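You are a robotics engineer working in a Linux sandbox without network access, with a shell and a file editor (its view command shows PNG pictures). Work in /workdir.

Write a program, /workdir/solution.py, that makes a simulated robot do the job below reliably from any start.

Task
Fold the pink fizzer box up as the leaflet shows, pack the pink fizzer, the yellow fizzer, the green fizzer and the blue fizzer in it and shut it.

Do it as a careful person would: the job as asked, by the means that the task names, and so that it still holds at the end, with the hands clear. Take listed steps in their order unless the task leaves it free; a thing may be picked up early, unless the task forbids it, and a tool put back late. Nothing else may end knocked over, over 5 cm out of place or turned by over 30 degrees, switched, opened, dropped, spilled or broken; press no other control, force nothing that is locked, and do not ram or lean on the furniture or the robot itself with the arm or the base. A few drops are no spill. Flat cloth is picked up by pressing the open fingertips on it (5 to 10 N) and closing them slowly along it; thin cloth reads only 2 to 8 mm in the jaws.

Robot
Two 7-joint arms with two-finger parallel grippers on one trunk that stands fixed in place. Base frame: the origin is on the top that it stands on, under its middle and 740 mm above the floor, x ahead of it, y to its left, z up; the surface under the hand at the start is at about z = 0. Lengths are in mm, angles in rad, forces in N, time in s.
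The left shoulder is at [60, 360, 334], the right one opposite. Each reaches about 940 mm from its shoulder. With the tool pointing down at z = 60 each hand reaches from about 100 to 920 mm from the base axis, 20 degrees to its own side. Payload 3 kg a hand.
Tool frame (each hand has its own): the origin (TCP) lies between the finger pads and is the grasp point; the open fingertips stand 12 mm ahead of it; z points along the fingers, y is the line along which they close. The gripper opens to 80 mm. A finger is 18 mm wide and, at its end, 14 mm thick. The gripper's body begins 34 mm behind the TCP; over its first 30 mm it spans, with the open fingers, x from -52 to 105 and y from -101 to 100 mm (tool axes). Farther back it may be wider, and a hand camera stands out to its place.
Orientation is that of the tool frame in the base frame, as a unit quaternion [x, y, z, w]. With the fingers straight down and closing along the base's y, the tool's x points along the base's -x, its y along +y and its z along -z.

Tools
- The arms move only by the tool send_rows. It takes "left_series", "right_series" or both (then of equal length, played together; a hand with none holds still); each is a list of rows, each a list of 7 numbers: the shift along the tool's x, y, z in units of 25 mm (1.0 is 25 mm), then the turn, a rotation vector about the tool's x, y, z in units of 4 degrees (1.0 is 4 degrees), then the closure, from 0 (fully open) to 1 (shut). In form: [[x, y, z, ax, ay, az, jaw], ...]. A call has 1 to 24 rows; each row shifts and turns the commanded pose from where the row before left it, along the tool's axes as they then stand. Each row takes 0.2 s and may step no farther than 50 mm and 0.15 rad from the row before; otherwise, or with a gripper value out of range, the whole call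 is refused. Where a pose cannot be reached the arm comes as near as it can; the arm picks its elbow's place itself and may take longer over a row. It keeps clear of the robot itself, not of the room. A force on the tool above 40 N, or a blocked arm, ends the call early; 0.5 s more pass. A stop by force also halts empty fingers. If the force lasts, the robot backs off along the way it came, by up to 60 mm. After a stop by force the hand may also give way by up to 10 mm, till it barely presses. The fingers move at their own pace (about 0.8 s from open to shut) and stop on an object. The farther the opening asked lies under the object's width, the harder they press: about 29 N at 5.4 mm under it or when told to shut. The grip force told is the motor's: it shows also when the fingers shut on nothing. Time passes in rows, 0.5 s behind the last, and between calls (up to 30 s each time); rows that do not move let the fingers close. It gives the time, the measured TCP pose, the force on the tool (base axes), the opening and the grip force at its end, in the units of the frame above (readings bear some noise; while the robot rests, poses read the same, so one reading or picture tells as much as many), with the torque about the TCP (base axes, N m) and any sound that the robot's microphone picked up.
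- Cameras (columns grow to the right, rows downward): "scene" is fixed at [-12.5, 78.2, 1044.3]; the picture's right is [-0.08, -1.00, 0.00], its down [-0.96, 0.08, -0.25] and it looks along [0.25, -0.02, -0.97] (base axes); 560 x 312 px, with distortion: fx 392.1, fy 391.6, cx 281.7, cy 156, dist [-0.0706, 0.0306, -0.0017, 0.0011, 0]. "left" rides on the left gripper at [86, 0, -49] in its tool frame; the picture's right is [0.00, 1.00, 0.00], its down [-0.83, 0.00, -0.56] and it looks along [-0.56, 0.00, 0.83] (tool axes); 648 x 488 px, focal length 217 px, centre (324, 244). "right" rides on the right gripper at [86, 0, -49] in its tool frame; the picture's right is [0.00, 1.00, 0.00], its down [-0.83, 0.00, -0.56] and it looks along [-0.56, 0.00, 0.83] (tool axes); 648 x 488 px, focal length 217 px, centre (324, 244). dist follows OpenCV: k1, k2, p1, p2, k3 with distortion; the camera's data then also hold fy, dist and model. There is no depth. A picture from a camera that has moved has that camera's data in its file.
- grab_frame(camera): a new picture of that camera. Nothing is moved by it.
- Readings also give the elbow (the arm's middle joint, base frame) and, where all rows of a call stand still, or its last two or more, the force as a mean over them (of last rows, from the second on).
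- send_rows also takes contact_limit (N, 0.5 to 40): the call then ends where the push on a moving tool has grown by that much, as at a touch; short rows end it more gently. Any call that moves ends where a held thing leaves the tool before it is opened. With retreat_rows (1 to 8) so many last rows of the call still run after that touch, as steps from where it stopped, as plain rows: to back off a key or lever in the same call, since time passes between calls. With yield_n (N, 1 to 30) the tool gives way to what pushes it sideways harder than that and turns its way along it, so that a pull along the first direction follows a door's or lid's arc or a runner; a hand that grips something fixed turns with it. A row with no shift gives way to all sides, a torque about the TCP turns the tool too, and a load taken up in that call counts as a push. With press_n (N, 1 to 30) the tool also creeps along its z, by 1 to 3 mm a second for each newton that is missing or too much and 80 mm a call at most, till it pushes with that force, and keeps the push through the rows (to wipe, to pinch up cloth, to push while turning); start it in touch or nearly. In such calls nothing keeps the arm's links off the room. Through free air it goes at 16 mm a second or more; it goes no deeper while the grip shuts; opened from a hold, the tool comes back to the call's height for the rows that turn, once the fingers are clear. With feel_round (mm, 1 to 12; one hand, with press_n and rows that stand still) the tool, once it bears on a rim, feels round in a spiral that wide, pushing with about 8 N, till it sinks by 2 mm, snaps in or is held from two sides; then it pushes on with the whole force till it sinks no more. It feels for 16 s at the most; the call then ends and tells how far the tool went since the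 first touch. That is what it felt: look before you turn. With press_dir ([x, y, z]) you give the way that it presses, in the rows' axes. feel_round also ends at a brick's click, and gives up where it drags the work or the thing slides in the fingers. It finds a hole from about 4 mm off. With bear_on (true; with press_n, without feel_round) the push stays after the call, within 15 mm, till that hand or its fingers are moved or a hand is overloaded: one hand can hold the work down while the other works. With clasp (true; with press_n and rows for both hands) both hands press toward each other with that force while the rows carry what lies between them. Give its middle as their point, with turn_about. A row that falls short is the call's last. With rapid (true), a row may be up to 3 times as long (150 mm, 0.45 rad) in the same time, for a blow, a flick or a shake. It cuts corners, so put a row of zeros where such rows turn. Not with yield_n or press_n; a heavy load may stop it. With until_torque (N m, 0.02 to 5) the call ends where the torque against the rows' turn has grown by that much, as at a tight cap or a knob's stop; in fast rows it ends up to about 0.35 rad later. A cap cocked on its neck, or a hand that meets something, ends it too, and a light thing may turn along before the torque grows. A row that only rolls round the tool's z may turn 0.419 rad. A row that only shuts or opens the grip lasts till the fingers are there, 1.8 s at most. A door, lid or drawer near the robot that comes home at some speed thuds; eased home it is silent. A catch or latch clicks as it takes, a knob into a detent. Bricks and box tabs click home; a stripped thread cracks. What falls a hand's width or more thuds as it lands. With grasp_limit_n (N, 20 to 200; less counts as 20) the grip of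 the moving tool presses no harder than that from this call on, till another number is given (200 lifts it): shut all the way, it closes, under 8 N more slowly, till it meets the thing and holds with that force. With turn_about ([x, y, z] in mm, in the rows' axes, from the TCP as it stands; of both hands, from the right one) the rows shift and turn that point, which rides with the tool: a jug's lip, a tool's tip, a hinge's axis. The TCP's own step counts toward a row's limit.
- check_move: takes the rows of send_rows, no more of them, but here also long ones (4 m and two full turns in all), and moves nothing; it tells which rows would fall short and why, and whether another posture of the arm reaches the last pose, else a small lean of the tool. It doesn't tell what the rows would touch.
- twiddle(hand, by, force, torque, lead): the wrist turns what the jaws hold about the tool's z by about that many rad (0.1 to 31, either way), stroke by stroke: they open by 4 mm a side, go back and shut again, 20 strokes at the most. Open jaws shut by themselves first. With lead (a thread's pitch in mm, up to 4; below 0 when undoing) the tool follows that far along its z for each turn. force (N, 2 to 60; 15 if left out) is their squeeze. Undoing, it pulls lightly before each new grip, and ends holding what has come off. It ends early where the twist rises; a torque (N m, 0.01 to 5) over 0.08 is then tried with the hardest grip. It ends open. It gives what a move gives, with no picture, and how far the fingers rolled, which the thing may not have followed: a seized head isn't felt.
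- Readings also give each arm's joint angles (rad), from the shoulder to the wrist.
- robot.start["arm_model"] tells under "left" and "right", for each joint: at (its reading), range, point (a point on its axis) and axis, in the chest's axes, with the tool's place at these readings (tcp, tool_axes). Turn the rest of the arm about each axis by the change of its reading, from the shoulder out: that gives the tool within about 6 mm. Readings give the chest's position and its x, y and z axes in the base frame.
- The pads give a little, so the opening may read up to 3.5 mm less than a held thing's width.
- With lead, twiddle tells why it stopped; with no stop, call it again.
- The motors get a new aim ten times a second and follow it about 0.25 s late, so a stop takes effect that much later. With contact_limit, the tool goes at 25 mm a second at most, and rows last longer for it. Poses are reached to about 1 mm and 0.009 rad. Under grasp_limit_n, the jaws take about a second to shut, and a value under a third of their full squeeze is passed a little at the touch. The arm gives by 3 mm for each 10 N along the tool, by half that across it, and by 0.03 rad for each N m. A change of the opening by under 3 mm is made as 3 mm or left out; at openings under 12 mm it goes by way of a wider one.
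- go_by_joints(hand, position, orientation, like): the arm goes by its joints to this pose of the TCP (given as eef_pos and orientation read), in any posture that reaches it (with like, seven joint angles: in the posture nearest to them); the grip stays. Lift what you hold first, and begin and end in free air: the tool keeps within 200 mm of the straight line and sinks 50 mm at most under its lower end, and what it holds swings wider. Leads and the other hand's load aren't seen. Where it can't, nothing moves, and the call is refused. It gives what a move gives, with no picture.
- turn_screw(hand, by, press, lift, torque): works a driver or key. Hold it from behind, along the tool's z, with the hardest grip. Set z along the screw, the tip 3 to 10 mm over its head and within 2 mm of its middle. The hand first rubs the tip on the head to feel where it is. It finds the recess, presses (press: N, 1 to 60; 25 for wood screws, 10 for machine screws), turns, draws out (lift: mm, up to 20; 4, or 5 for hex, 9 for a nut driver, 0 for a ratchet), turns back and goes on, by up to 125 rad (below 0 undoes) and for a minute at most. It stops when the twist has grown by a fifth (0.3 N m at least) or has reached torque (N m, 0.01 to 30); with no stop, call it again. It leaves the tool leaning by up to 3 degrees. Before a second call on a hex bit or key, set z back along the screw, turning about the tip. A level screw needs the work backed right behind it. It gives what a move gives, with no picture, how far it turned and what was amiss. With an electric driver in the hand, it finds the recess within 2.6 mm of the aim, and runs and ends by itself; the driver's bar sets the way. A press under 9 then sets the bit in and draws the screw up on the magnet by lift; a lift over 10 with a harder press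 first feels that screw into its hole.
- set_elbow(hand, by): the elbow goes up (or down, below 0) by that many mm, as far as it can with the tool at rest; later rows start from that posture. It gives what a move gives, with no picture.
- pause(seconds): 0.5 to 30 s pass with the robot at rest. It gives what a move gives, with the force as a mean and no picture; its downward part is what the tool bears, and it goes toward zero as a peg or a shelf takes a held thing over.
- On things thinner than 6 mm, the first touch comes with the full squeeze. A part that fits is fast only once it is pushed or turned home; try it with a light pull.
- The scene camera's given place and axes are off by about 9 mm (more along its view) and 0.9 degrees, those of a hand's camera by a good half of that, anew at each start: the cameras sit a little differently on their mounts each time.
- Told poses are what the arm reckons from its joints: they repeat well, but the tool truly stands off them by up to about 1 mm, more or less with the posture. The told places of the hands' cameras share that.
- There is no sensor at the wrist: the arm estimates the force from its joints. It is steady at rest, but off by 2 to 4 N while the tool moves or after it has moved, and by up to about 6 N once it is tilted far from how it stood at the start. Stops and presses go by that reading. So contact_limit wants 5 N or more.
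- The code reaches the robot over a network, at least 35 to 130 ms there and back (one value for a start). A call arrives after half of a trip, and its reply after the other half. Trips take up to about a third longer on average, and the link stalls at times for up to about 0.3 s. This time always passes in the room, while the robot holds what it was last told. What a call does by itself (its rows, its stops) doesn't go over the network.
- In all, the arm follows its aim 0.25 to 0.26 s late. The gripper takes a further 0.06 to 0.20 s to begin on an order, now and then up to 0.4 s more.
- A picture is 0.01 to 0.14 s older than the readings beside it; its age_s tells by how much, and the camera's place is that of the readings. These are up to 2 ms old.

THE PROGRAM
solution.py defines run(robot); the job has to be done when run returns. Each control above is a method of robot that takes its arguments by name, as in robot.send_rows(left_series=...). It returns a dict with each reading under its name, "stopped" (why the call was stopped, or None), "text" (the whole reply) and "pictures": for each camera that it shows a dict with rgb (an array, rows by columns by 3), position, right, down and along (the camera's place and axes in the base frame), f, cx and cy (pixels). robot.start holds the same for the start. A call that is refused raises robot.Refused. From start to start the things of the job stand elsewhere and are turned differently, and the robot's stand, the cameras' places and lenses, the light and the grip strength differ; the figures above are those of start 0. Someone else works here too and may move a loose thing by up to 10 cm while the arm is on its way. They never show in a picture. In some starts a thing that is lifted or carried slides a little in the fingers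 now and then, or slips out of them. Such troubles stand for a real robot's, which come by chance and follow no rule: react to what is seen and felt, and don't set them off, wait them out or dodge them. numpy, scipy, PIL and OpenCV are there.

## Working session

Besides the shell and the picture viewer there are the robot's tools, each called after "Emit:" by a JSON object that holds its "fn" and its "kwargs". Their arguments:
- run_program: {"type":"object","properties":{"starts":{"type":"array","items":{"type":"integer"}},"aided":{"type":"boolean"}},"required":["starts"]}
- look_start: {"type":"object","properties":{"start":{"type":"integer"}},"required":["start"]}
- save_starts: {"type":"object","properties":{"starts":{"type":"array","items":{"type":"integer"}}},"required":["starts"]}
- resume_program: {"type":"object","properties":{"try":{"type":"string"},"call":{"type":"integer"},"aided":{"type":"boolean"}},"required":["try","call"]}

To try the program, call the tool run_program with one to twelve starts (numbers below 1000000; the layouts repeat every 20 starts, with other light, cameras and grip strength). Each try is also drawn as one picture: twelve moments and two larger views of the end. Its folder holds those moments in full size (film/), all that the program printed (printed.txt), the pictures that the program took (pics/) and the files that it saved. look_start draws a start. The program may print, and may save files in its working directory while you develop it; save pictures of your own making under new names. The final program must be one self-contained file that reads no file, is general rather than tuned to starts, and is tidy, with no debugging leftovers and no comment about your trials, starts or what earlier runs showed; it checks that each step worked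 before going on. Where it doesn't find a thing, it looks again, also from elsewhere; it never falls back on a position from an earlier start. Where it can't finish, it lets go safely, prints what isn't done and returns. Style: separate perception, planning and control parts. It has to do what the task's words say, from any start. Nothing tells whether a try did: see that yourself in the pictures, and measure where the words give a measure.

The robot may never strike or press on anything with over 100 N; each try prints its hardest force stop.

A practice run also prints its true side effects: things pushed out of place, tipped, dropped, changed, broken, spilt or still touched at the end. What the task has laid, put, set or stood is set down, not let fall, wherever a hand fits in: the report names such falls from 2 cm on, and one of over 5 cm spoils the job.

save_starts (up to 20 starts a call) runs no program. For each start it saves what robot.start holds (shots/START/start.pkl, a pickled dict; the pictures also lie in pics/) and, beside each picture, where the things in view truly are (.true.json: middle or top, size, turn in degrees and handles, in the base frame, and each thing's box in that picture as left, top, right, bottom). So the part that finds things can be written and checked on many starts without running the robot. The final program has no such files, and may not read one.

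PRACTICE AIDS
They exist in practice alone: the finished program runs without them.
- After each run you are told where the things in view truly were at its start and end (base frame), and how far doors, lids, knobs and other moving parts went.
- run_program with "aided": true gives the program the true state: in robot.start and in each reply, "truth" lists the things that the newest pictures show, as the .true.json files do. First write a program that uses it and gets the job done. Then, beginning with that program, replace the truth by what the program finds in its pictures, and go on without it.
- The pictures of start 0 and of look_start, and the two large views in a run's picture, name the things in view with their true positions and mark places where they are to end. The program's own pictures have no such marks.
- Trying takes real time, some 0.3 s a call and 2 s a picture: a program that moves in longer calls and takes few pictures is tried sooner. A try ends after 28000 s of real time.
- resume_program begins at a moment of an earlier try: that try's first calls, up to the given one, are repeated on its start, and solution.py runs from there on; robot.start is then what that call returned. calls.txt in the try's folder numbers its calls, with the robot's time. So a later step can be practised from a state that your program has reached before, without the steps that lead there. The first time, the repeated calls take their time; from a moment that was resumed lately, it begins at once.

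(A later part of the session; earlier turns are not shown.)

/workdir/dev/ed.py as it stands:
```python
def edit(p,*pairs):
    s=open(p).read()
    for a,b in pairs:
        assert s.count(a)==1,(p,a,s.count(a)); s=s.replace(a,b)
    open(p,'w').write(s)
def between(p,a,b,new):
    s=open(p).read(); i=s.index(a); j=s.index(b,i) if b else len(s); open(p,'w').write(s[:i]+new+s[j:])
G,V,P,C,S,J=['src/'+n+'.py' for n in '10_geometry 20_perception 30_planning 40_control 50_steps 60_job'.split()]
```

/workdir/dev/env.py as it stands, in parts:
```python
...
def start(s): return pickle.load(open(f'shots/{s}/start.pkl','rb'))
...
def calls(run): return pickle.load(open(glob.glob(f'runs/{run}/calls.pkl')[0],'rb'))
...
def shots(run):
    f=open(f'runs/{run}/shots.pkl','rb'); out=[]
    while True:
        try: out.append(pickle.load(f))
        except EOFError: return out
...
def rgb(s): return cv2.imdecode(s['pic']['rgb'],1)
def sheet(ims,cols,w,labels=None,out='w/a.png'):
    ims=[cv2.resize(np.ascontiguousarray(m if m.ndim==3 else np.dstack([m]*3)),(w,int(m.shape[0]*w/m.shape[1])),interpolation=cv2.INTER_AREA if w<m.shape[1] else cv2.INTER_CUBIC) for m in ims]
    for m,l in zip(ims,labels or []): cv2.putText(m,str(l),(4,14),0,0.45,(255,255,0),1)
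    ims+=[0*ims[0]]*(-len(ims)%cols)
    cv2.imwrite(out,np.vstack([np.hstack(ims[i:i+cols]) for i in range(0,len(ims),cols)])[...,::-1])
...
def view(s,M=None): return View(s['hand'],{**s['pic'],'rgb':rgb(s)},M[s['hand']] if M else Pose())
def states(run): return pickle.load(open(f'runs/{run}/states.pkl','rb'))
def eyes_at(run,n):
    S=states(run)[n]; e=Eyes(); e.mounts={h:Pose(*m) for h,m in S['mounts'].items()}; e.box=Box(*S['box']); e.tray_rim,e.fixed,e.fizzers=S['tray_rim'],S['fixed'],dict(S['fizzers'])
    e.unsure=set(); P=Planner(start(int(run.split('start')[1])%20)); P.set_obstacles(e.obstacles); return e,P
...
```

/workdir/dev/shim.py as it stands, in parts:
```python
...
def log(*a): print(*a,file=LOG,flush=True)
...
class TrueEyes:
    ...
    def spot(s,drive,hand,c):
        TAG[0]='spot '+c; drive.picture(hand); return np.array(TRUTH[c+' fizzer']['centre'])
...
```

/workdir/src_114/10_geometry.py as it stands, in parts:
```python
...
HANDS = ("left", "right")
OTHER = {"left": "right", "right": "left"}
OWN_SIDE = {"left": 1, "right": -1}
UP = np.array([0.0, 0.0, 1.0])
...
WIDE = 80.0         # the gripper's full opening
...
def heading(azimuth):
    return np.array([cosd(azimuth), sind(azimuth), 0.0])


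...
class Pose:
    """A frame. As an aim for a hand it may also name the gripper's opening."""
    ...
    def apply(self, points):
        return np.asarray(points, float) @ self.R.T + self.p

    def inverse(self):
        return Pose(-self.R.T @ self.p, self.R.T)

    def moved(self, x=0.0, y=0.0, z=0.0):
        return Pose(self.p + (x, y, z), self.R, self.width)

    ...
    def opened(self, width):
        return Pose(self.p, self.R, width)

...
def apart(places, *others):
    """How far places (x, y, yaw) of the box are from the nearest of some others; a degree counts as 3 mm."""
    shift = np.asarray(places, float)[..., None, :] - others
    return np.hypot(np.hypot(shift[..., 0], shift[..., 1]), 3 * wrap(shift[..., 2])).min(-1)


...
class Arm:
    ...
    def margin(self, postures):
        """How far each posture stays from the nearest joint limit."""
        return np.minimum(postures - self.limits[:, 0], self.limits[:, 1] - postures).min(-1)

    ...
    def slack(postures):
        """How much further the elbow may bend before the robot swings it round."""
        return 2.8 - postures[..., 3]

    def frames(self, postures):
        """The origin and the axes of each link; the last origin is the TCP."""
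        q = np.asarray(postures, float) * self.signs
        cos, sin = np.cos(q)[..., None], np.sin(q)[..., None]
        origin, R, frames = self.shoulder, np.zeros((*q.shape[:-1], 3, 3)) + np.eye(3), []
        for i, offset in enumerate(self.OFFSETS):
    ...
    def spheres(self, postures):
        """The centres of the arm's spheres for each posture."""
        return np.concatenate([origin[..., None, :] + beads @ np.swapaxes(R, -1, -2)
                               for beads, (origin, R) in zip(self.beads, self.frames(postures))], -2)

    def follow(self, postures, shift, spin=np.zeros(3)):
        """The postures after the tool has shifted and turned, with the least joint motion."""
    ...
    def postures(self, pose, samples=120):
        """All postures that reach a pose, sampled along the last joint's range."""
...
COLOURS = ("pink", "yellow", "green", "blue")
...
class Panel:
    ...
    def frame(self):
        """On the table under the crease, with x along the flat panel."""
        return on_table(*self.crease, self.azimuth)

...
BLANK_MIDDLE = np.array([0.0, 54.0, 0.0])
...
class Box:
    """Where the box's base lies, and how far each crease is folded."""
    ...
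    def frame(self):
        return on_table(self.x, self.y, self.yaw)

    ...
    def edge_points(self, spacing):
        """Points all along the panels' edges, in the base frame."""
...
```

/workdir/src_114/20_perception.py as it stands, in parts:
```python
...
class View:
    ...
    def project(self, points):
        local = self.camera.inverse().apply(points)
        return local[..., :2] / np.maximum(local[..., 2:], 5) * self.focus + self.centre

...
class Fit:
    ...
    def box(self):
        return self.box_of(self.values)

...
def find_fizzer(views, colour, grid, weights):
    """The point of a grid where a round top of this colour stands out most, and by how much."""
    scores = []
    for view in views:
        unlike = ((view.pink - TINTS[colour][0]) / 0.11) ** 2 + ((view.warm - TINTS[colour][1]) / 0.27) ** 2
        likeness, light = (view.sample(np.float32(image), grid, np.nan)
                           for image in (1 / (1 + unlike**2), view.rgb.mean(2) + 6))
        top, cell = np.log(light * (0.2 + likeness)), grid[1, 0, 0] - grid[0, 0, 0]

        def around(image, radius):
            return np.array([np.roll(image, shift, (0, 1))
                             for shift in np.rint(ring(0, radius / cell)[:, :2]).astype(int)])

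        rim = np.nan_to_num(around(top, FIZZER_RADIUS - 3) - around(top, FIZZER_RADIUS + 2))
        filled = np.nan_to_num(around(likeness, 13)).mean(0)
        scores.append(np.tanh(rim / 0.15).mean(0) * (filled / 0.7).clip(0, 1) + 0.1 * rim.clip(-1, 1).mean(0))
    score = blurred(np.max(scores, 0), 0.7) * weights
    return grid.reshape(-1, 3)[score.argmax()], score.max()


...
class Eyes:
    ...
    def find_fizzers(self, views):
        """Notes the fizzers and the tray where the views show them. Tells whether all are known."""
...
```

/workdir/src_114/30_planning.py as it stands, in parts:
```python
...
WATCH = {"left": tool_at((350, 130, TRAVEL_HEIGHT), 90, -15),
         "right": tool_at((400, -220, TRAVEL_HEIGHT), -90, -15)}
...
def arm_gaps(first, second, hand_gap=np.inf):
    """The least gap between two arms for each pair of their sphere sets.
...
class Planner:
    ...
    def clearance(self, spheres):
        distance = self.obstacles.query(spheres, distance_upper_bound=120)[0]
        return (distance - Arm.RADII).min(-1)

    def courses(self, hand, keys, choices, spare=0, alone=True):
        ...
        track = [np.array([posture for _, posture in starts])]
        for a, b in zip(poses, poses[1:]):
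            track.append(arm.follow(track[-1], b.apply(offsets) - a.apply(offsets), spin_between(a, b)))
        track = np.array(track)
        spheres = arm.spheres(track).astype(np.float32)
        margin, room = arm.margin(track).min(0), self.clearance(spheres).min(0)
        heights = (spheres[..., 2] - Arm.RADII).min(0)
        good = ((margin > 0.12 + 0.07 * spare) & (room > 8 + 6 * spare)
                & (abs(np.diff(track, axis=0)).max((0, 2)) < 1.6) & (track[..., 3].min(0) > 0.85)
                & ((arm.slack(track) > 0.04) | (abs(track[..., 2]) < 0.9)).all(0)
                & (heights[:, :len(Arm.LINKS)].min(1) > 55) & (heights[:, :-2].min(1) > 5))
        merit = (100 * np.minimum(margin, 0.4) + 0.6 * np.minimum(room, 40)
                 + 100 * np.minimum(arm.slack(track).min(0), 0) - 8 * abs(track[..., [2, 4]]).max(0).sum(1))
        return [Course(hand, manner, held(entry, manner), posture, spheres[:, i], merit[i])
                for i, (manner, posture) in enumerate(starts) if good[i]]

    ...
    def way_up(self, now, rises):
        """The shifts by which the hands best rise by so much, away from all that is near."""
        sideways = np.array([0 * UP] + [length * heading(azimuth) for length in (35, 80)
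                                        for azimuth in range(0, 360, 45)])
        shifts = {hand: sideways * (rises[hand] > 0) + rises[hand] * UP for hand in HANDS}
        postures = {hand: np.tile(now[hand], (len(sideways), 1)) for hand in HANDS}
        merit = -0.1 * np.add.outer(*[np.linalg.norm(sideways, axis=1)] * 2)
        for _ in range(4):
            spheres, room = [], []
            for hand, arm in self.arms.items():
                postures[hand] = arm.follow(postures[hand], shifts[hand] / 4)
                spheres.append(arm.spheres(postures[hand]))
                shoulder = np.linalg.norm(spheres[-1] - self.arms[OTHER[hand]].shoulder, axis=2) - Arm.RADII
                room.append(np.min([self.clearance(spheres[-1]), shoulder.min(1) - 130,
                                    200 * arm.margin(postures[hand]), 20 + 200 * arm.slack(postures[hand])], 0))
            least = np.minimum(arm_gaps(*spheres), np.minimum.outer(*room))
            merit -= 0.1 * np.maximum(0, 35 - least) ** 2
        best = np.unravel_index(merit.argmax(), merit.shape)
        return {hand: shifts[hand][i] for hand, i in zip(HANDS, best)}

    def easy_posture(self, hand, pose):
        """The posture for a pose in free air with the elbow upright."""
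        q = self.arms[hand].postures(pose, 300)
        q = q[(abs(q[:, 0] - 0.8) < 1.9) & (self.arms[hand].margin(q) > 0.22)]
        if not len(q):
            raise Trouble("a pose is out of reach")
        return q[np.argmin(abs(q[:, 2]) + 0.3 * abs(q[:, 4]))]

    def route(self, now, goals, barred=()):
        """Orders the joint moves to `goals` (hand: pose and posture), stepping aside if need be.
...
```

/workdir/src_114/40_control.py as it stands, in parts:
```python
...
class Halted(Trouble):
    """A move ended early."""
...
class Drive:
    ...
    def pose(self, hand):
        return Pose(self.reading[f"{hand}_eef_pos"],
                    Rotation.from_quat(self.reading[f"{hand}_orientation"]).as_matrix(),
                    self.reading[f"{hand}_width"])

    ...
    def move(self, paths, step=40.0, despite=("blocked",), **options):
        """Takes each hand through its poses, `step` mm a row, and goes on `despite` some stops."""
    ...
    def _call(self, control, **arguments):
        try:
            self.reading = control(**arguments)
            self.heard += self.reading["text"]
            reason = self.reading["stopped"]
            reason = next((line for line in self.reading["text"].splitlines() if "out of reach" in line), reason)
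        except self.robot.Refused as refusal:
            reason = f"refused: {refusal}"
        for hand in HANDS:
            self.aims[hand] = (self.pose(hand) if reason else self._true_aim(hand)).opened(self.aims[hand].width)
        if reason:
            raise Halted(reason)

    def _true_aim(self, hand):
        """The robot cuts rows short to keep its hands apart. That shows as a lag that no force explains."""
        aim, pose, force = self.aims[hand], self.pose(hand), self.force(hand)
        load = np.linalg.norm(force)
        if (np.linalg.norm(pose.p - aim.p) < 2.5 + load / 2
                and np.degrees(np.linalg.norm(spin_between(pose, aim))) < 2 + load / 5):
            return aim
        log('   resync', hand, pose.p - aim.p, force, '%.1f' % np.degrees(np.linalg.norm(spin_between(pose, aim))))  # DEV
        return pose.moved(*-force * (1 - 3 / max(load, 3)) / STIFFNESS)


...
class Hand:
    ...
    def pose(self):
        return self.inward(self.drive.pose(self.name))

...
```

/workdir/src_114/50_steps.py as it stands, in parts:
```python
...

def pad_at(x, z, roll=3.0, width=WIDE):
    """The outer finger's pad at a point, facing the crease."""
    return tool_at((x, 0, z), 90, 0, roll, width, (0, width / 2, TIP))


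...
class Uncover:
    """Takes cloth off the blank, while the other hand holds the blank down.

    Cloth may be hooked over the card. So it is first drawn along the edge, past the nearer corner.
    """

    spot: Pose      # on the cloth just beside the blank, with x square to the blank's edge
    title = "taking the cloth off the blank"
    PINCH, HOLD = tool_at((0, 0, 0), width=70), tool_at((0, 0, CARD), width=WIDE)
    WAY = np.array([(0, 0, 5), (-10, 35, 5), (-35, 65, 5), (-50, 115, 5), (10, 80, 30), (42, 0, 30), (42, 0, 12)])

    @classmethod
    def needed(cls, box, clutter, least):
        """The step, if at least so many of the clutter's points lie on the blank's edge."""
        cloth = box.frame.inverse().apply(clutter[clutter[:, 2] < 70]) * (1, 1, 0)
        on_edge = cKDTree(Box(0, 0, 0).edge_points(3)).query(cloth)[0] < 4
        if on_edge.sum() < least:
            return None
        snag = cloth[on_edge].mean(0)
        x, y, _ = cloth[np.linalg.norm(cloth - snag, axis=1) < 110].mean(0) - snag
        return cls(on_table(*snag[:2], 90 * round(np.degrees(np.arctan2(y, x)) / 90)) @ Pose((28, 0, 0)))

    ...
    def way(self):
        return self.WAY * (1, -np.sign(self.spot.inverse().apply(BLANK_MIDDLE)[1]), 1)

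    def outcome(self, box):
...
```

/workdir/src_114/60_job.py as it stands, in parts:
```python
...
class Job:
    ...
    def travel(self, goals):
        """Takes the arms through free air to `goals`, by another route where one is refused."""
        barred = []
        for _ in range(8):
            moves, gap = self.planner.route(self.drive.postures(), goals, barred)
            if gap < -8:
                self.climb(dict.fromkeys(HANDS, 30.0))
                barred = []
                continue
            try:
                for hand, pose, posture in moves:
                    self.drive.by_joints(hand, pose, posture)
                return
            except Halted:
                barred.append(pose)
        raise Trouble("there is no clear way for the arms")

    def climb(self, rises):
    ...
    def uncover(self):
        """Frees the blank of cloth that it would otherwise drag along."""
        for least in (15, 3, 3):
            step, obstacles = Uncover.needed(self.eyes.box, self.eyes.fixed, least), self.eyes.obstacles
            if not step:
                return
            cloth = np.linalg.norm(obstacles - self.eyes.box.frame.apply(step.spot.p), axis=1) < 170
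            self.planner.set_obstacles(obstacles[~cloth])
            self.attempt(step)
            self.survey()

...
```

View /workdir/w/a.png

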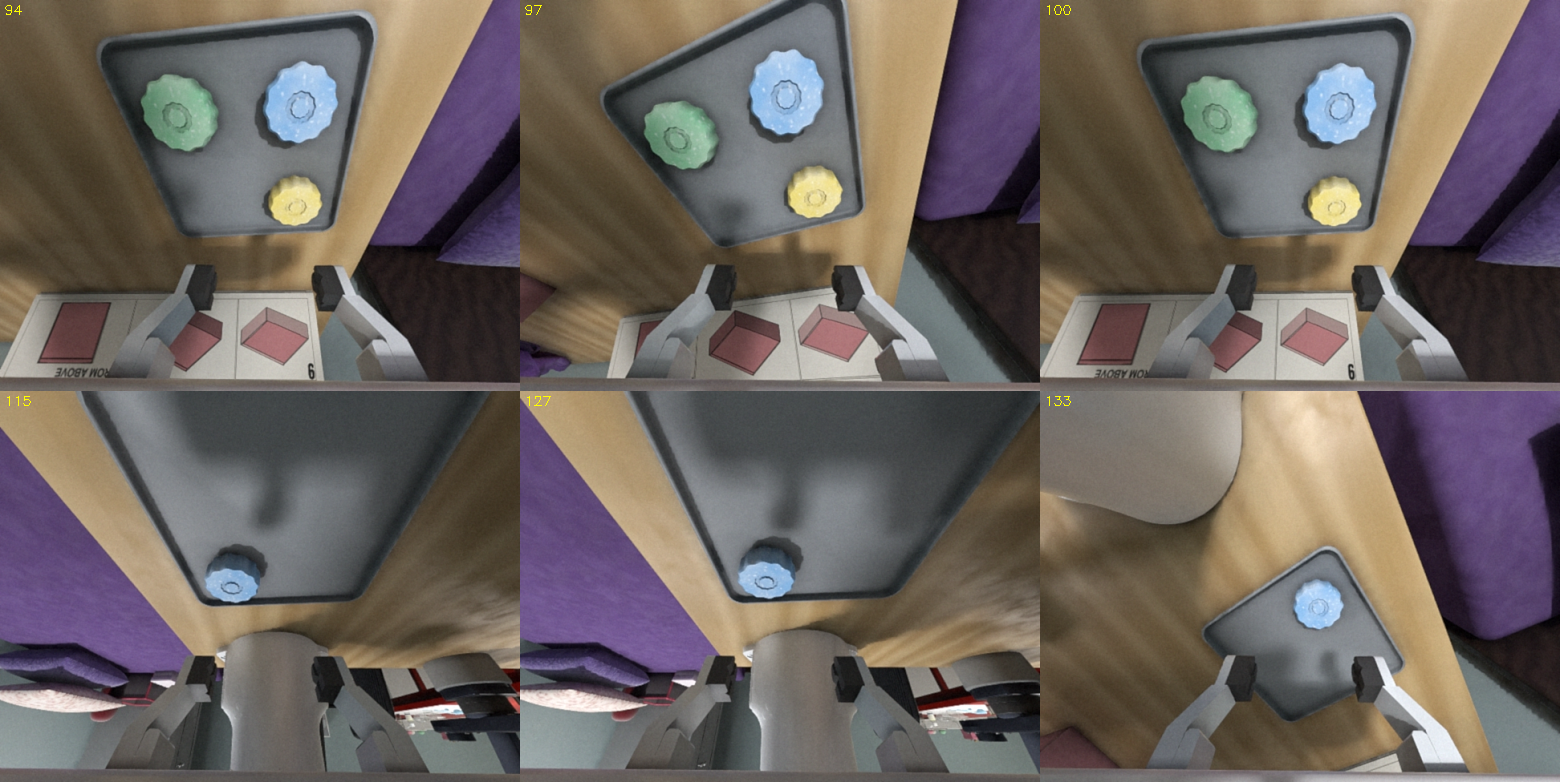

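```bash
cd /workdir; cat > dev/t.py <<'E'
from env import *
S=shots('114_start113'); e,P=eyes_at('114_start113',489)
L=[]
for i in (92,95):
    s=S[i]; v=view(s,e.mounts); im=rgb(s).copy(); print(s['hand'],s['tag'],v.camera.p)
    for c in COLOURS:
        t=np.array(s['truth'][c+' fizzer']['centre'])+(0,0,8); cv2.circle(im,tuple(v.project(t).astype(int)),1,(255,0,0),-1)
    L.append(im[:130,120:380])
sheet(L,2,600)
for r in sorted(glob.glob('runs/10[89]_*')+glob.glob('runs/114_*')):
    try: C={c[-1]:c for c in calls(r[5:])}
    except Exception: continue
    P=Planner(start(int(r.split('start')[1])%20)); T=open(r+'/log.txt').read()
    for m in re.finditer(r'seen n=(\d+) \S+ (\(\S+\))[^\n]*\n== folding the (\w+) lid wing up  (\S+ \S+)\n(.*?)(?=seen n=(\d+))',T,re.S):
        if 'push' not in m[5]: continue
        g=min(arm_gaps(*[P.arms[h].spheres(C[n][2][h]) for h in HANDS],-60) for n in range(int(m[1])+6,int(m[6])-4) if n in C)
        if g<20 or 'HALT' in m[5]: print(r[5:],m[2],m[3],m[4],'%.0f'%g,re.findall(r'push (\S+)',m[5]),[x[:9] for x in re.findall(r'HALT.*?(would meet|force on|blocked)',m[5])])
E
python3 dev/t.py
```

```text
left look [348.  199.4 327.7]
left look [348.1 199.4 328.5]
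108_start60 (336,0,178) right lc rc 15 ['-36', '-39'] []
108_start61 (311,-23,184) right lc rc 9 ['-28', '-32'] []
108_start68 (286,-14,177) right lc rc 11 ['-28', '-29'] []
108_start69 (267,0,176) right lc rc 15 ['-26'] []
108_start70 (351,7,178) left rc lc 9 ['-25'] []
108_start70 (339,11,180) right lc rc 3 ['-38', '-35'] ['would mee']
108_start75 (289,-33,176) right la rc 18 ['-28', '-28'] ['would mee']
108_start76 (346,-23,175) left rc lc 19 ['-25'] []
108_start76 (337,-18,176) right lc rc 11 ['-34', '-33'] []
108_start77 (296,-34,170) right lc rc 11 ['-31'] []
108_start77 (321,-21,179) left rc lc 18 ['-35'] []
108_start79 (344,3,178) right lc rc 3 ['-35'] ['would mee']
108_start79 (356,7,175) right la rc 18 ['-36'] []
109_start82 (299,-31,171) right lc rc 16 ['-28'] []
109_start83 (332,7,181) right lc rc 2 ['-34', '-38'] ['would mee']
109_start85 (322,-12,179) left rc lc 13 ['-26'] []
109_start85 (310,-7,181) right lc rc 17 ['-40'] ['would mee', 'would mee']
109_start85 (324,0,177) right la rc 13 ['-36', '-40'] []
109_start86 (316,-4,181) left rc lc 12 ['-22', '-21'] []
109_start86 (306,-1,183) right lc rc 14 ['-38', '-39'] []
109_start87 (328,-8,179) left rc lc 12 ['-26'] []
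109_start87 (318,-5,180) right lc rc 13 ['-39', '-39'] []
109_start89 (345,-26,178) right lc rc 13 ['-34', '-34'] []
109_start91 (339,-9,177) right lc rc 7 ['-38'] ['would mee']
109_start91 (359,-1,170) right lc rc 6 ['-37', '-42'] ['would mee', 'would mee']
109_start93 (358,-6,175) right lc rc 7 ['-40'] ['would mee']
109_start93 (370,-2,171) right la rc 18 ['-40', '-42'] ['would mee']
109_start94 (354,-16,175) left rc lc 11 ['-27'] []
109_start94 (344,-11,177) right lc rc 13 ['-36', '-41'] []
109_start95 (324,-8,171) right lc rc 17 ['-35'] []
114_start104 (352,-12,174) right lc rc 13 ['-35', '-40'] ['would mee']
114_start105 (354,-7,176) left rc lc 13 ['-26'] []
114_start106 (337,-11,179) right lc rc 12 ['-34'] []
114_start110 (293,-41,172) right lc rc -3 ['-28'] []
114_start110 (333,0,177) left rc lc 18 ['-36'] ['force on', 'would mee']
114_start110 (318,4,180) left rc lc -8 ['-35', '-62'] ['would mee', 'would mee']
114_start111 (367,-16,175) right lc rc 7 ['-29', '-30'] []
114_start113 (362,-19,174) left rc lc 29 ['-28'] ['force on']
114_start113 (353,-15,176) right lc rc 14 ['-35', '-40'] []
114_start115 (299,-37,173) right lc rc 12 ['-28', '-30'] []
114_start117 (343,-23,175) left rc lc 16 ['-24'] []
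114_start117 (332,-18,176) right lc rc 13 ['-38', '-40'] []
114_start118 (360,-44,172) right lc rc 11 ['-27', '-31'] []
114_start118 (324,-2,180) left rc lc 12 ['-35'] []
114_start119 (341,5,177) right lc rc 11 ['-35', '-34'] []
```

View /workdir/w/a.png

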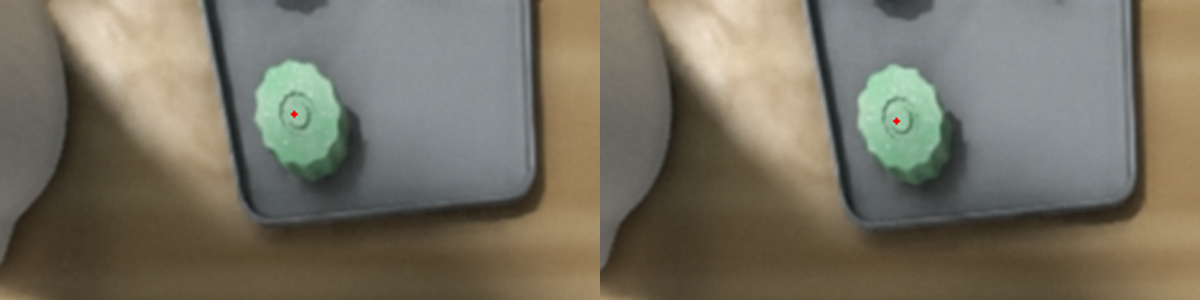

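```bash
cd /workdir; cat runs/1[01]*/printed.txt runs/1[01]*/calls.txt | grep -o -E "(stopped|refused|Refused)[^\"]{0,200}" | sed -E 's/[0-9]+(\.[0-9]+)?/N/g; s/(left|right)/H/g' | sort | uniq -c | sort -rn | head -14 | cut -c1-230; cat runs/1[01]*/log.txt | grep HALT | sed -E 's/\[.*//; s/-?[0-9]+(\.[0-9]+)?/N/g; s/(left|right)/H/g' | sort | uniq -c | sort -rn | head -20 | cut -c1-150; cat > dev/t.py <<'E'
from env import *
for r in ('112_start18','113_start38','113_start58','114_start118'):
    last=None
    for i,s in enumerate(shots(r)):
        t=s['truth'].get('purple t-shirt')
        if t and 'purple t-shirt' in s['seen']:
            c=np.array(t['centre'])
            if last is None or abs(c-last).max()>2: print(r,i,s['tag'],c); last=c
E
python3 dev/t.py
```

```text
     33 stopped in row N (H hand): the force on the tool passed its limit at N N (the readings are from after the stop); the commanded pose is now the measured one
      7 stopped in row N (H hand): the held thing H the tool; the commanded pose is now the measured one
      7 stopped in row N (H hand): the force on the tool passed its limit at N N (the readings are from after the stop) (hand on the other arm); the commanded pose is now the measured one
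      1 stopped in row N (H hand): the force on the tool changed by as much as was asked; the commanded pose now lies on the row's line, as far along as the tool got
      1 stopped in row N (H hand): the arm was blocked (hand on something outside); the commanded pose is now the measured one
    106    HALT n=N stopped in row N (H hand): the force on the tool changed by as much as was asked; the commanded 
     36    HALT n=N H hand: row N (row N: the arm would meet the other arm; short by N mm and N rad)
     28    HALT n=N refused: it found no way there; nothing moved
     27    HALT n=N stopped in row N (H hand): the force on the tool changed by as much as was asked; the commanded  
     24    HALT n=N H hand: row N (row N: the arm is stretched; short by N mm and N rad)
     19    HALT n=N stopped in row N (H hand): the held thing H the tool; the commanded pose is now the measured o
     18    HALT n=N H hand out of reach, approached as far as the arm can: row N (row N: joint N, N at its
     17    HALT n=N stopped in row N (H hand): the force on the tool changed by as much as was asked; the
     16    HALT n=N stopped in row N (H hand): the force on the tool passed its limit at N N (the readings are from 
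     16    HALT n=N out of reach
     10    HALT n=N stopped in row N (H hand): the held thing H the tool; the commanded pose is now the 
     10    HALT n=N stopped in row N (H hand): the force on the tool passed its limit at N N (the readings
     10    HALT n=N H hand: row N (row N: the arm would meet the robot's body; short by N mm and N rad)
      8    HALT n=N H hand: row N (row N: joint N, N at its end (N is at the shoulder); short by N mm and N rad
      7    HALT n=N stopped in row N (H hand): the held thing H the tool; the commanded pose is now the measured 
      6    HALT n=N stopped in row N (H hand): the force on the tool passed its limit at N N (the reading
      6    HALT n=N stopped in row N (H hand): the force on the tool changed by as much as was asked; the commanded p 
      5    HALT n=N stopped in row N (H hand): the force on the tool passed its limit at N N (the readings are from  
      5    HALT n=N stopped in row N (H hand): the force on the tool passed its limit at N N (the readin
      5    HALT n=N H hand: row N (row N: joint N, N, N at its end (N is at the shoulder); short by N mm and N 
112_start18 8 hover [ 576. -422.   30.]
112_start18 10 hover [ 573. -419.   23.]
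112_start18 11 hover [ 555. -433.   23.]
112_start18 12 hover [ 526. -441.   24.]
112_start18 13 hover [ 505. -452.   23.]
112_start18 14 hover [ 488. -466.   23.]
112_start18 15 hover [ 541. -420.   25.]
112_start18 16 hover [ 536. -406.   39.]
112_start18 17 hover [ 534. -401.   54.]
112_start18 18 hover [ 532. -396.   71.]
112_start18 19 hover [ 572. -420.   27.]
113_start38 8 hover [ 576. -422.   30.]
113_start58 8 hover [ 576. -422.   30.]
113_start58 20 hover [ 593. -458.   24.]
114_start118 8 hover [ 576. -421.   30.]
114_start118 20 hover [ 587. -459.   24.]
114_start118 32 hover [ 599. -469.   24.]
```

```bash
cd /workdir; grep -v -E "gap|stayed|slide" runs/114_start118/log.txt | head -18 | cut -c1-140;  cat > dev/t.py <<'E'
from env import *
for r in ('111_start18','113_start38','113_start58','114_start118'):
    o=[]
    for n in list(states(r))[:6]:
        e,_=eyes_at(r,n); cloth = e.box.frame.inverse().apply(e.fixed[e.fixed[:, 2] < 70]) * (1, 1, 0)
        o.append((n,int((cKDTree(Box(0, 0, 0).edge_points(3)).query(cloth)[0] < 4).sum())))
    print(r,o)
S=shots('114_start118'); sheet([rgb(S[i]) for i in (7,11,20,23)],4,420)
E
python3 dev/t.py
```

```text
seen n=17 1.00 (310,-161,235) | err [ 2.4  0.4 -0.2]
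== taking the cloth off the blank [42. -0. 12.] ra- lb-
   HALT n=24 stopped in row 18 (right hand): the force on the tool changed by as much as was asked; the commanded [0 0 0] [-1  1  4]
  pinched r[ 1.1  0.5 11.2] w14 F[0 0 5] l[0.2 0.2 3.4] w80 F[-3 -7 22] box=309,-162,2/-124/0
   resync left [ 1.6 -3.6 11.2] [ 3.4 -4.  17.9] 0.7
  pulled r[40.6 -0.4 20. ] w13 F[-4 -1  3] l[2.  3.5 3.5] w80 F[ 1  5 18] lid=2 fl=2 box=309,-175,2/-120/0
   resync left [-0.7  2.9 -5.9] [-1.   0.   0.5] 0.8
   resync right [-2.7 -1.7 -2.9] [0.6 0.4 0.1] 0.5
seen n=39 0.98 (309,-172,240) | err [ 2.7 -0.2  0. ]
seen n=56 1.00 (309,-172,239) | err [ 2.9 -0.4 -0.1]
== taking the cloth off the blank [42. -0. 12.] rc lb-
   HALT n=63 stopped in row 19 (right hand): the force on the tool changed by as much as was asked; the commanded [1 0 0] [0 1 4]
  pinched r[ 0.7 -0.8 11.3] w9 F[-1  0  5] l[0.5 0.6 3.3] w80 F[-3 -5 21] box=308,-173,2/-120/0
  pulled r[41.8 -0.7 22.1] w8 F[-1  0  3] l[1.9 1.4 3.3] w80 F[ 0 -3 19] lid=0 box=308,-174,2/-120/0
seen n=78 0.99 (309,-172,239) | err [ 1.6  0.2 -0.5]
seen n=95 1.00 (309,-173,239) | err [ 1.6 -0.2 -0.3]
== shoving the blank to where the arms have room [ -61.8 -115.3   -9.2] rc la
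  shoved r[54.  73.9  3.8] w80 F[0 1 0] box=240,-65,2/-128/0
111_start18 [(17, 24), (39, 26), (56, 5), (77, 29), (94, 14), (115, 46)]
113_start38 [(17, 21), (39, 13), (56, 0), (70, 0), (84, 0), (110, 0)]
113_start58 [(17, 23), (39, 13), (56, 0), (70, 0), (85, 0), (111, 0)]
114_start118 [(17, 21), (39, 26), (56, 7), (78, 7), (95, 0), (109, 0)]
```

View /workdir/w/a.png

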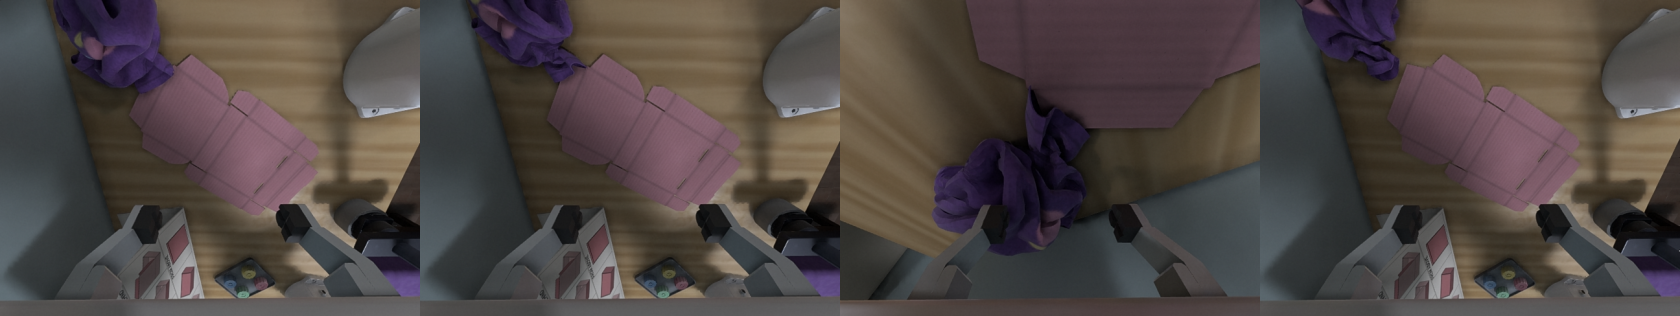

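```bash
cd /workdir; cat > dev/t.py <<'E'
exec(open('dev/ed.py').read())
edit(S,('''edge
    title = "taking the cloth''','''edge
    again: bool     # then it is laid back no farther, so that it stays near its place
    title = "taking the cloth'''),
("WAY = np.array([(0, 0, 5), (-10, 35, 5), (-35, 65, 5), (-50, 115, 5), (10, 80, 30), (42, 0, 30), (42, 0, 12)])\n",""),
('''width=WIDE)
    
    @classmethod''','''width=WIDE)

    @classmethod'''),
('''def needed(cls, box, clutter, least):
        """The step, if at least so many of the clutter's points lie on the blank's edge."""''','''def needed(cls, box, clutter, again):
        """The step, if enough of the clutter's points lie on the blank's edge."""'''),
("if on_edge.sum() < least:","if on_edge.sum() < (3 if again else 15):"),
("@ Pose((28, 0, 0)))","@ Pose((28, 0, 0)), again)"),
('''        return self.WAY * (1, -np.sign(self.spot.inverse().apply(BLANK_MIDDLE)[1]), 1)
''','''        end = (16, -8) if self.again else (40, -25)
        way = [(0, 0, 5), (-10, 35, 5), (-35, 65, 5), (-52, 140, 5), (10, 90, 30), (*end, 30), (*end, 12)]
        return np.multiply(way, (1, -np.sign(self.spot.inverse().apply(BLANK_MIDDLE)[1]), 1))
'''))
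edit(J,('''        for least in (15, 3, 3):
            step, obstacles = Uncover.needed(self.eyes.box, self.eyes.fixed, least), self.eyes.obstacles''','''        for again in (False, True, True):
            step, obstacles = Uncover.needed(self.eyes.box, self.eyes.fixed, again), self.eyes.obstacles'''))
edit(V,('''    """The point of a grid where a round top of this colour stands out most, and by how much."""
    scores = []
    for view in views:
''','''    """The point of a grid where a round top of this colour stands out most, and by how much.

    A view counts only where it looks down steeply; elsewhere the top can't be told from the side.
    """
    scores = []
    for view in views:
        steep = np.linalg.norm(grid - view.camera.p, axis=2) < 1.6 * (view.camera.p - grid)[..., 2]
'''),
("        scores.append(np.tanh(rim / 0.15).mean(0) * (filled / 0.7).clip(0, 1) + 0.1 * rim.clip(-1, 1).mean(0))",
 "        score = np.tanh(rim / 0.15).mean(0) * (filled / 0.7).clip(0, 1) + 0.1 * rim.clip(-1, 1).mean(0)\n        scores.append(score * steep)"))
edit(C,('''        try:
            self.reading = control(**arguments)
            self.heard += self.reading["text"]
            reason = self.reading["stopped"]
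            reason = next((line for line in self.reading["text"].splitlines() if "out of reach" in line), reason)
        except self.robot.Refused as refusal:
            reason = f"refused: {refusal}"
        for hand in HANDS:
            self.aims[hand] = (self.pose(hand) if reason else self._true_aim(hand)).opened(self.aims[hand].width)
        if reason:
            raise Halted(reason)
''','''        try:
            self.reading = control(**arguments)
            self.heard += self.reading["text"]
            stop = self.reading["stopped"]
            shortfall = next((line for line in self.reading["text"].splitlines() if "out of reach" in line), "")
        except self.robot.Refused as refusal:
            stop, shortfall = f"refused: {refusal}", ""
        for hand in HANDS:
            if stop and not shortfall:
                aim = self.pose(hand)
            else:
                aim = self._true_aim(hand, f"{hand} hand" in shortfall)
            self.aims[hand] = aim.opened(self.aims[hand].width)
        if shortfall or stop:
            raise Halted(shortfall or stop)
'''),
('''    def _true_aim(self, hand):
        """The robot cuts rows short to keep its hands apart. That shows as a lag that no force explains."""''',
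'''    def _true_aim(self, hand, fell_short):
        """The robot may cut rows short without a word. That shows as a lag that no force explains."""'''),
("        if (np.linalg.norm(pose.p - aim.p) < 2.5 + load / 2\n","        if (not fell_short and np.linalg.norm(pose.p - aim.p) < 2.5 + load / 2\n"))
E
python3 dev/t.py; grep -h -B1 -A3 "out of reach" runs/114_start105/calls.txt | head -8 | cut -c1-250; cat > dev/t.py <<'E'
from env import *
for r in ('114_start105','114_start113'):
  for s in shots(r):
    if s['reading'].get('stopped'): print(s['reading']['stopped'])
E
python3 dev/t.py | sort | uniq -c; sed -n 425,432p runs/114_start105/calls.txt | cut -c1-200
```

```text
425 779.9 s send_rows
426 781.7 s send_rows
427 783.3 s send_rows
428 786.6 s send_rows
429 787.4 s send_rows
430 789.0 s send_rows
431 791.4 s send_rows
432 793.9 s send_rows
```

```bash
cd /workdir; cat > dev/t.py <<'E'
exec(open('dev/ed.py').read())
edit(C,("if stop and not shortfall:",'if stop and "out of reach" not in stop:'))
edit(G,('''        """How much further the elbow may bend before the robot swings it round."""
        return 2.8 - postures[..., 3]
''','''        """How much further the elbow may bend before the robot swings it round."""
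        return 2.8 - postures[..., 3]

    @staticmethod
    def reserve(postures):
        """How much further the elbow may straighten."""
        return postures[..., 3] - 0.75
'''))
edit(P,("(track[..., 3].min(0) > 0.85)","(arm.reserve(track).min(0) > 0.1)"),
('''        merit = -0.1 * np.add.outer(*[np.linalg.norm(sideways, axis=1)] * 2)
''','''        merit = np.add.outer(*[0.1 * (sideways[:, 1] * OWN_SIDE[hand]).clip(None, 0)
                               - 0.1 * np.linalg.norm(sideways, axis=1) for hand in HANDS])
'''),
('''                room.append(np.min([self.clearance(spheres[-1]), shoulder.min(1) - 130,
                                    200 * arm.margin(postures[hand]), 20 + 200 * arm.slack(postures[hand])], 0))
''','''                joints = np.min([arm.margin(postures[hand]), 0.1 + arm.slack(postures[hand]),
                                 arm.reserve(postures[hand])], 0)
                room.append(np.min([self.clearance(spheres[-1]), shoulder.min(1) - 130, 200 * joints], 0))
'''),
('''    def easy_posture(''','''    def way_out(self, now, goals):
        """The straight shift of one hand that does most to clear the route to `goals`, and that hand."""
        shifts = np.array([length * heading(azimuth) + rise * UP for length in (70, 160)
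                           for azimuth in range(0, 360, 45) for rise in (-40, 60)])
        rated = []
        for hand, arm in self.arms.items():
            still, track = self.arms[OTHER[hand]].spheres(now[OTHER[hand]]), [np.tile(now[hand], (len(shifts), 1))]
            for _ in range(6):
                track.append(arm.follow(track[-1], shifts / 6))
            spheres = arm.spheres(np.array(track))
            gaps = np.minimum(arm_gaps(spheres, still), self.clearance(spheres))
            good = ((gaps[1:] > np.minimum(gaps[0], 15)).all(0) & (spheres[-1, :, -1, 2] > 190)
                    & (np.min([limit(track[-1]) for limit in (arm.margin, arm.slack, arm.reserve)], 0) > 0.1))
            for shift, posture in zip(shifts[good], track[-1][good]):
                gap = self.route({**now, hand: posture}, goals)[1]
                rated.append((min(gap, 15) + 0.1 * shift[1] * OWN_SIDE[hand], hand, shift))
        return max(rated, key=lambda entry: entry[0], default=(0, HANDS[0], 30 * UP))[1:]

    def easy_posture('''))
edit(J,('''            if gap < -8:
                self.climb(dict.fromkeys(HANDS, 30.0))
''','''            if gap < -8:
                hand, shift = self.planner.way_out(self.drive.postures(), goals)
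                log('   way out', hand, shift, '%.0f' % gap)  # DEV
                with suppress(Halted):
                    self.drive.move({hand: [self.drive.aims[hand].moved(*shift)]}, step=25)
'''))
E
python3 dev/t.py; cat > dev/t.py <<'E'
from env import *
e,P=eyes_at('114_start105',415); C={c[-1]:c for c in calls('114_start105')}
goals={h:(WATCH[h],P.watching[h]) for h in HANDS}
for n in range(441,449): print(n,*[C[n][3][h][0].round() for h in HANDS])
print(P.way_up(C[443][2],{h:175 for h in HANDS}))
for n in (444,445,463):
    q=dict(C[n][2])
    for k in range(5):
        g=P.route(q,goals)[1]; print(n,'%.0f'%g,end=' ')
        if g>-8: break
        t=time.time(); h,s=P.way_out(q,goals); print(h,s,'%.1fs'%(time.time()-t)); q[h]=P.arms[h].follow(q[h][None],s)[0]
    print()
E
python3 dev/t.py
```

```text
441 [ 295. -201.   21.] [ 518. -210.   24.]
442 [ 295. -201.   21.] [ 517. -210.   24.]
443 [ 296. -201.   74.] [ 516. -210.   74.]
444 [ 297. -280.  251.] [ 570. -152.  249.]
445 [ 354. -337.  282.] [ 570. -233.  279.]
446 [ 354. -363.  291.] [ 570. -233.  298.]
447 [ 353. -363.  292.] [ 570. -233.  298.]
448 [ 353. -363.  292.] [ 570. -233.  310.]
{'left': array([ -0., -80., 175.]), 'right': array([ 56.6,  56.6, 175. ])}
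444 -52 left [-113.1  113.1  -40. ] 0.4s
444 28 
445 -65 left [-113.1  113.1  -40. ] 0.5s
445 18 
463 3 
```

```bash
cd /workdir; cat > dev/t.py <<'E'
from env import *
from multiprocessing import Pool
log=lambda *a:0
def one(r):
    S=shots(r); n=min(states(r)); e,P=eyes_at(r,n); e.fizzers={}; e.unsure=set(COLOURS)
    I=[i for i,s in enumerate(S[:12]) if s['tag']=='survey']
    ok=e.find_fizzers([view(S[i],e.mounts) for i in I]); T=S[I[-1]]['truth']
    return r,len(I),ok,[round(np.linalg.norm((e.fizzers[c]-T[c+' fizzer']['centre'])[:2])) if c in e.fizzers else None for c in COLOURS]
with Pool(2) as p:
    for o in p.map(one,[r[5:] for r in sorted(glob.glob('runs/114_*')+glob.glob('runs/109_*'))]): print(*o)
E
python3 dev/t.py; grep -E "== pack|TROUBLE|fizzers|gripped|down|  set" runs/114_start115/log.txt | cut -c1-110;  grep -E "== pack|TROUBLE|fizzers|gripped|down|  set" runs/114_start117/log.txt | cut -c1-110 | tail -22 | head -17
```

```text
109_start82 8 True [2, 1, 3, 2]
109_start83 8 True [2, 2, 0, 1]
109_start85 8 True [2, 1, 1, 1]
109_start86 8 True [1, 0, 1, 0]
109_start87 8 True [3, 2, 3, 2]
109_start89 8 True [1, 0, 1, 1]
109_start91 8 True [1, 2, 1, 0]
109_start93 8 True [1, 1, 0, 1]
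109_start94 8 True [2, 2, 2, 1]
109_start95 12 True [2, 2, 3, 3]
109_start98 8 True [1, 1, 2, 1]
114_start100 8 True [1, 2, 0, 1]
114_start101 8 True [2, 1, 1, 1]
114_start104 8 True [1, 1, 1, 2]
114_start105 8 True [1, 1, 1, 1]
114_start106 8 True [1, 0, 1, 2]
114_start110 8 True [2, 0, 2, 1]
114_start111 8 True [1, 2, 1, 0]
114_start113 8 True [1, 1, 0, 1]
114_start115 12 True [2, 3, 2, 2]
114_start117 8 True [2, 0, 2, 2]
114_start118 8 True [1, 1, 1, 1]
114_start119 8 True [3, 2, 1, 1]
   fizzers p[ 110 -791] y[ 156 -733] g[  50 -746] b[  97 -687]
== packing the pink fizzer  la ra
  down l[203.8 662.5  12.5] w56 F[ 0 -1  1]
  gripped l[203.9 662.6  12.5] w43 F[1 0 0]
  set l[ 413.  -247.1   11.4] w43 F[-2  0  8] box=424,-205,1/-151/0
   fizzers p[30 30] y[-169 -833] g[-269 -796] b[-199 -766]
== packing the yellow fizzer  la ra
  down l[169.5 601.6  11.3] w56 F[ 0 -2  1] box=424,-205,2/-151/0
  gripped l[169.5 601.6  11.2] w0 F[ 0 -2  1]
   TROUBLE the yellow fizzer is not in the fingers
   fizzers p[31 32] y[-233 -852] g[-271 -797] b[-202 -764]
== packing the yellow fizzer  la ra
  down l[205.2 650.1   9.9] w56 F[0 1 2]
  gripped l[205.2 650.4  10.9] w43 F[-1  1  1]
   TROUBLE stopped in row 17 (left hand): the held thing left the tool;
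   fizzers p[30 31] y[-138 -215] g[-270 -797] b[-201 -764]
== packing the yellow fizzer  la ra
  down l[442.2  51.3   7.3] w56 F[0 0 1]
  gripped l[442.2  51.3   7.3] w43 F[0 1 1]
  set l[ 465.8 -217.4   10.2] w43 F[0 0 1] box=424,-205,1/-151/0
   fizzers p[29 30] y[-31  32] g[-270 -797] b[-202 -764]
== packing the green fizzer  la ra
  down l[267.5 619.2   9.1] w56 F[0 0 1] box=424,-205,2/-151/0
  gripped l[267.5 619.2   9.1] w43 F[0 0 1]
  set l[ 389.4 -202.9   13.7] w43 F[ 1 -1  1] box=424,-205,1/-151/0
   fizzers p[30 30] y[-31  32] g[ 30 -18] b[-202 -765]
== packing the blue fizzer  la ra
  down l[220.7 556.4   9.9] w56 F[-1  1  1] box=424,-205,2/-151/0
  gripped l[220.6 556.7  10.8] w43 F[-1  0  0]
   TROUBLE stopped in row 14 (left hand): the held thing left the tool;
   fizzers p[29 30] y[-32  32] g[ 29 -18] b[ -99 -180]
== packing the blue fizzer  ra la
  down r[418.   -1.5   7.8] w56 F[ 1 -2  1]
  gripped r[418.1  -1.5   7.8] w43 F[ 0 -3  1]
   TROUBLE stopped in row 9 (right hand): the held thing left the tool;
   fizzers p[30 30] y[-31  32] g[ 30 -18] b[ -94 -141]
== packing the blue fizzer  ra la
  down r[431.9 -36.3   7.2] w56 F[-1 -1  2]
  gripped r[431.9 -36.3   7.3] w43 F[-1  0  3]
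  set r[ 440.3 -173.6   12.6] w43 F[-1 -3  2] box=424,-205,1/-151/0
   fizzers p[30 30] y[-31  32] g[ 30 -18] b[-33 -15]
  set r[ 365.9 -100.8    6.5] w44 F[ 4 -1 -1] box=331,-82,1/-163/0
   fizzers p[33 28] y[-26  26] g[-164 -300] b[ -91 -323]
== packing the green fizzer  la ra
  down l[400.  250.7   7.7] w55 F[ 0 -2  3] box=331,-82,2/-163/0
  gripped l[400.1 250.6   7.8] w44 F[ 0 -2  3]
   TROUBLE stopped in row 15 (left hand): the held thing left the tool;
   fizzers p[33 28] y[-26  26] g[ -73 -174] b[ -91 -321]
== packing the green fizzer  la ra
  down l[349.8 105.9   7.7] w56 F[ 0 -2  4]
  gripped l[349.8 105.9   7.7] w0 F[-1 -2  4]
   TROUBLE the green fizzer is not in the fingers
   fizzers p[33 28] y[-26  25] g[-131 -139] b[ -91 -323]
== packing the green fizzer  la ra
  down l[413.9  92.3   7.7] w56 F[ 0 -1  3]
  gripped l[413.9  92.2   7.7] w43 F[ 0 -1  3]
  set l[294.5 -71.1  13.1] w43 F[-1 -1  4] box=331,-82,1/-163/0
   fizzers p[33 28] y[-27  25] g[ 35 -21] b[ -91 -321]
```

```bash
cd /workdir; sh dev/mk f1; sed -n 52,108p src/50_steps.py
```

```text
    hand.grip(24)
    hand.go(hand.aim.moved(x=6).opened(54), hand.aim.moved(x=6, z=4).opened(54), step=4)


@dataclass(eq=False)
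class Uncover:
    """Takes cloth off the blank, while the other hand holds the blank down.

    Cloth may be hooked over the card. So it is first drawn along the edge, past the nearer corner.
    """

    spot: Pose      # on the cloth just beside the blank, with x square to the blank's edge
    again: bool     # then it is laid back no farther, so that it stays near its place
    title = "taking the cloth off the blank"
    PINCH, HOLD = tool_at((0, 0, 0), width=70), tool_at((0, 0, CARD), width=WIDE)

    @classmethod
    def needed(cls, box, clutter, again):
        """The step, if enough of the clutter's points lie on the blank's edge."""
        cloth = box.frame.inverse().apply(clutter[clutter[:, 2] < 70]) * (1, 1, 0)
        on_edge = cKDTree(Box(0, 0, 0).edge_points(3)).query(cloth)[0] < 4
        if on_edge.sum() < (3 if again else 15):
            return None
        snag = cloth[on_edge].mean(0)
        x, y, _ = cloth[np.linalg.norm(cloth - snag, axis=1) < 110].mean(0) - snag
        return cls(on_table(*snag[:2], 90 * round(np.degrees(np.arctan2(y, x)) / 90)) @ Pose((28, 0, 0)), again)

    @property
    def way(self):
        end = (16, -8) if self.again else (40, -25)
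        way = [(0, 0, 5), (-10, 35, 5), (-35, 65, 5), (-52, 140, 5), (10, 90, 30), (*end, 30), (*end, 12)]
        return np.multiply(way, (1, -np.sign(self.spot.inverse().apply(BLANK_MIDDLE)[1]), 1))

    def outcome(self, box):
        return box

    def roles(self, box):
        return [Role(self.spot, [self.PINCH.moved(*shift) for shift in self.way[::3]], manners(leans=(0, -18, 18))),
                Role(Pose(0.4 * self.spot.p - self.spot.R @ self.way[1] * (1, 1, 0)), [self.HOLD],
                     manners((0, 90, 180, 270), (-20, 20)))]

    def play(self, box, picker, holder):
        picker.go(self.PINCH.moved(z=40), step=20)
        picker.touch(self.PINCH, 8)
        holder.press(self.HOLD, 24)
        picker.go(*[picker.aim.opened(width) for width in range(60, -1, -10)])
        picker.grip(0)
        st('  pinched', picker, holder)  # DEV
        picker.go(*[picker.aim.moved(*shift) for shift in self.way], step=5, contact_limit=18)
        st('  pulled', picker, holder)  # DEV
        picker.grip(60)


@dataclass(eq=False)
class Shove:
    """Slides the flat blank along a way, with one pad against a spot of its edge."""
```

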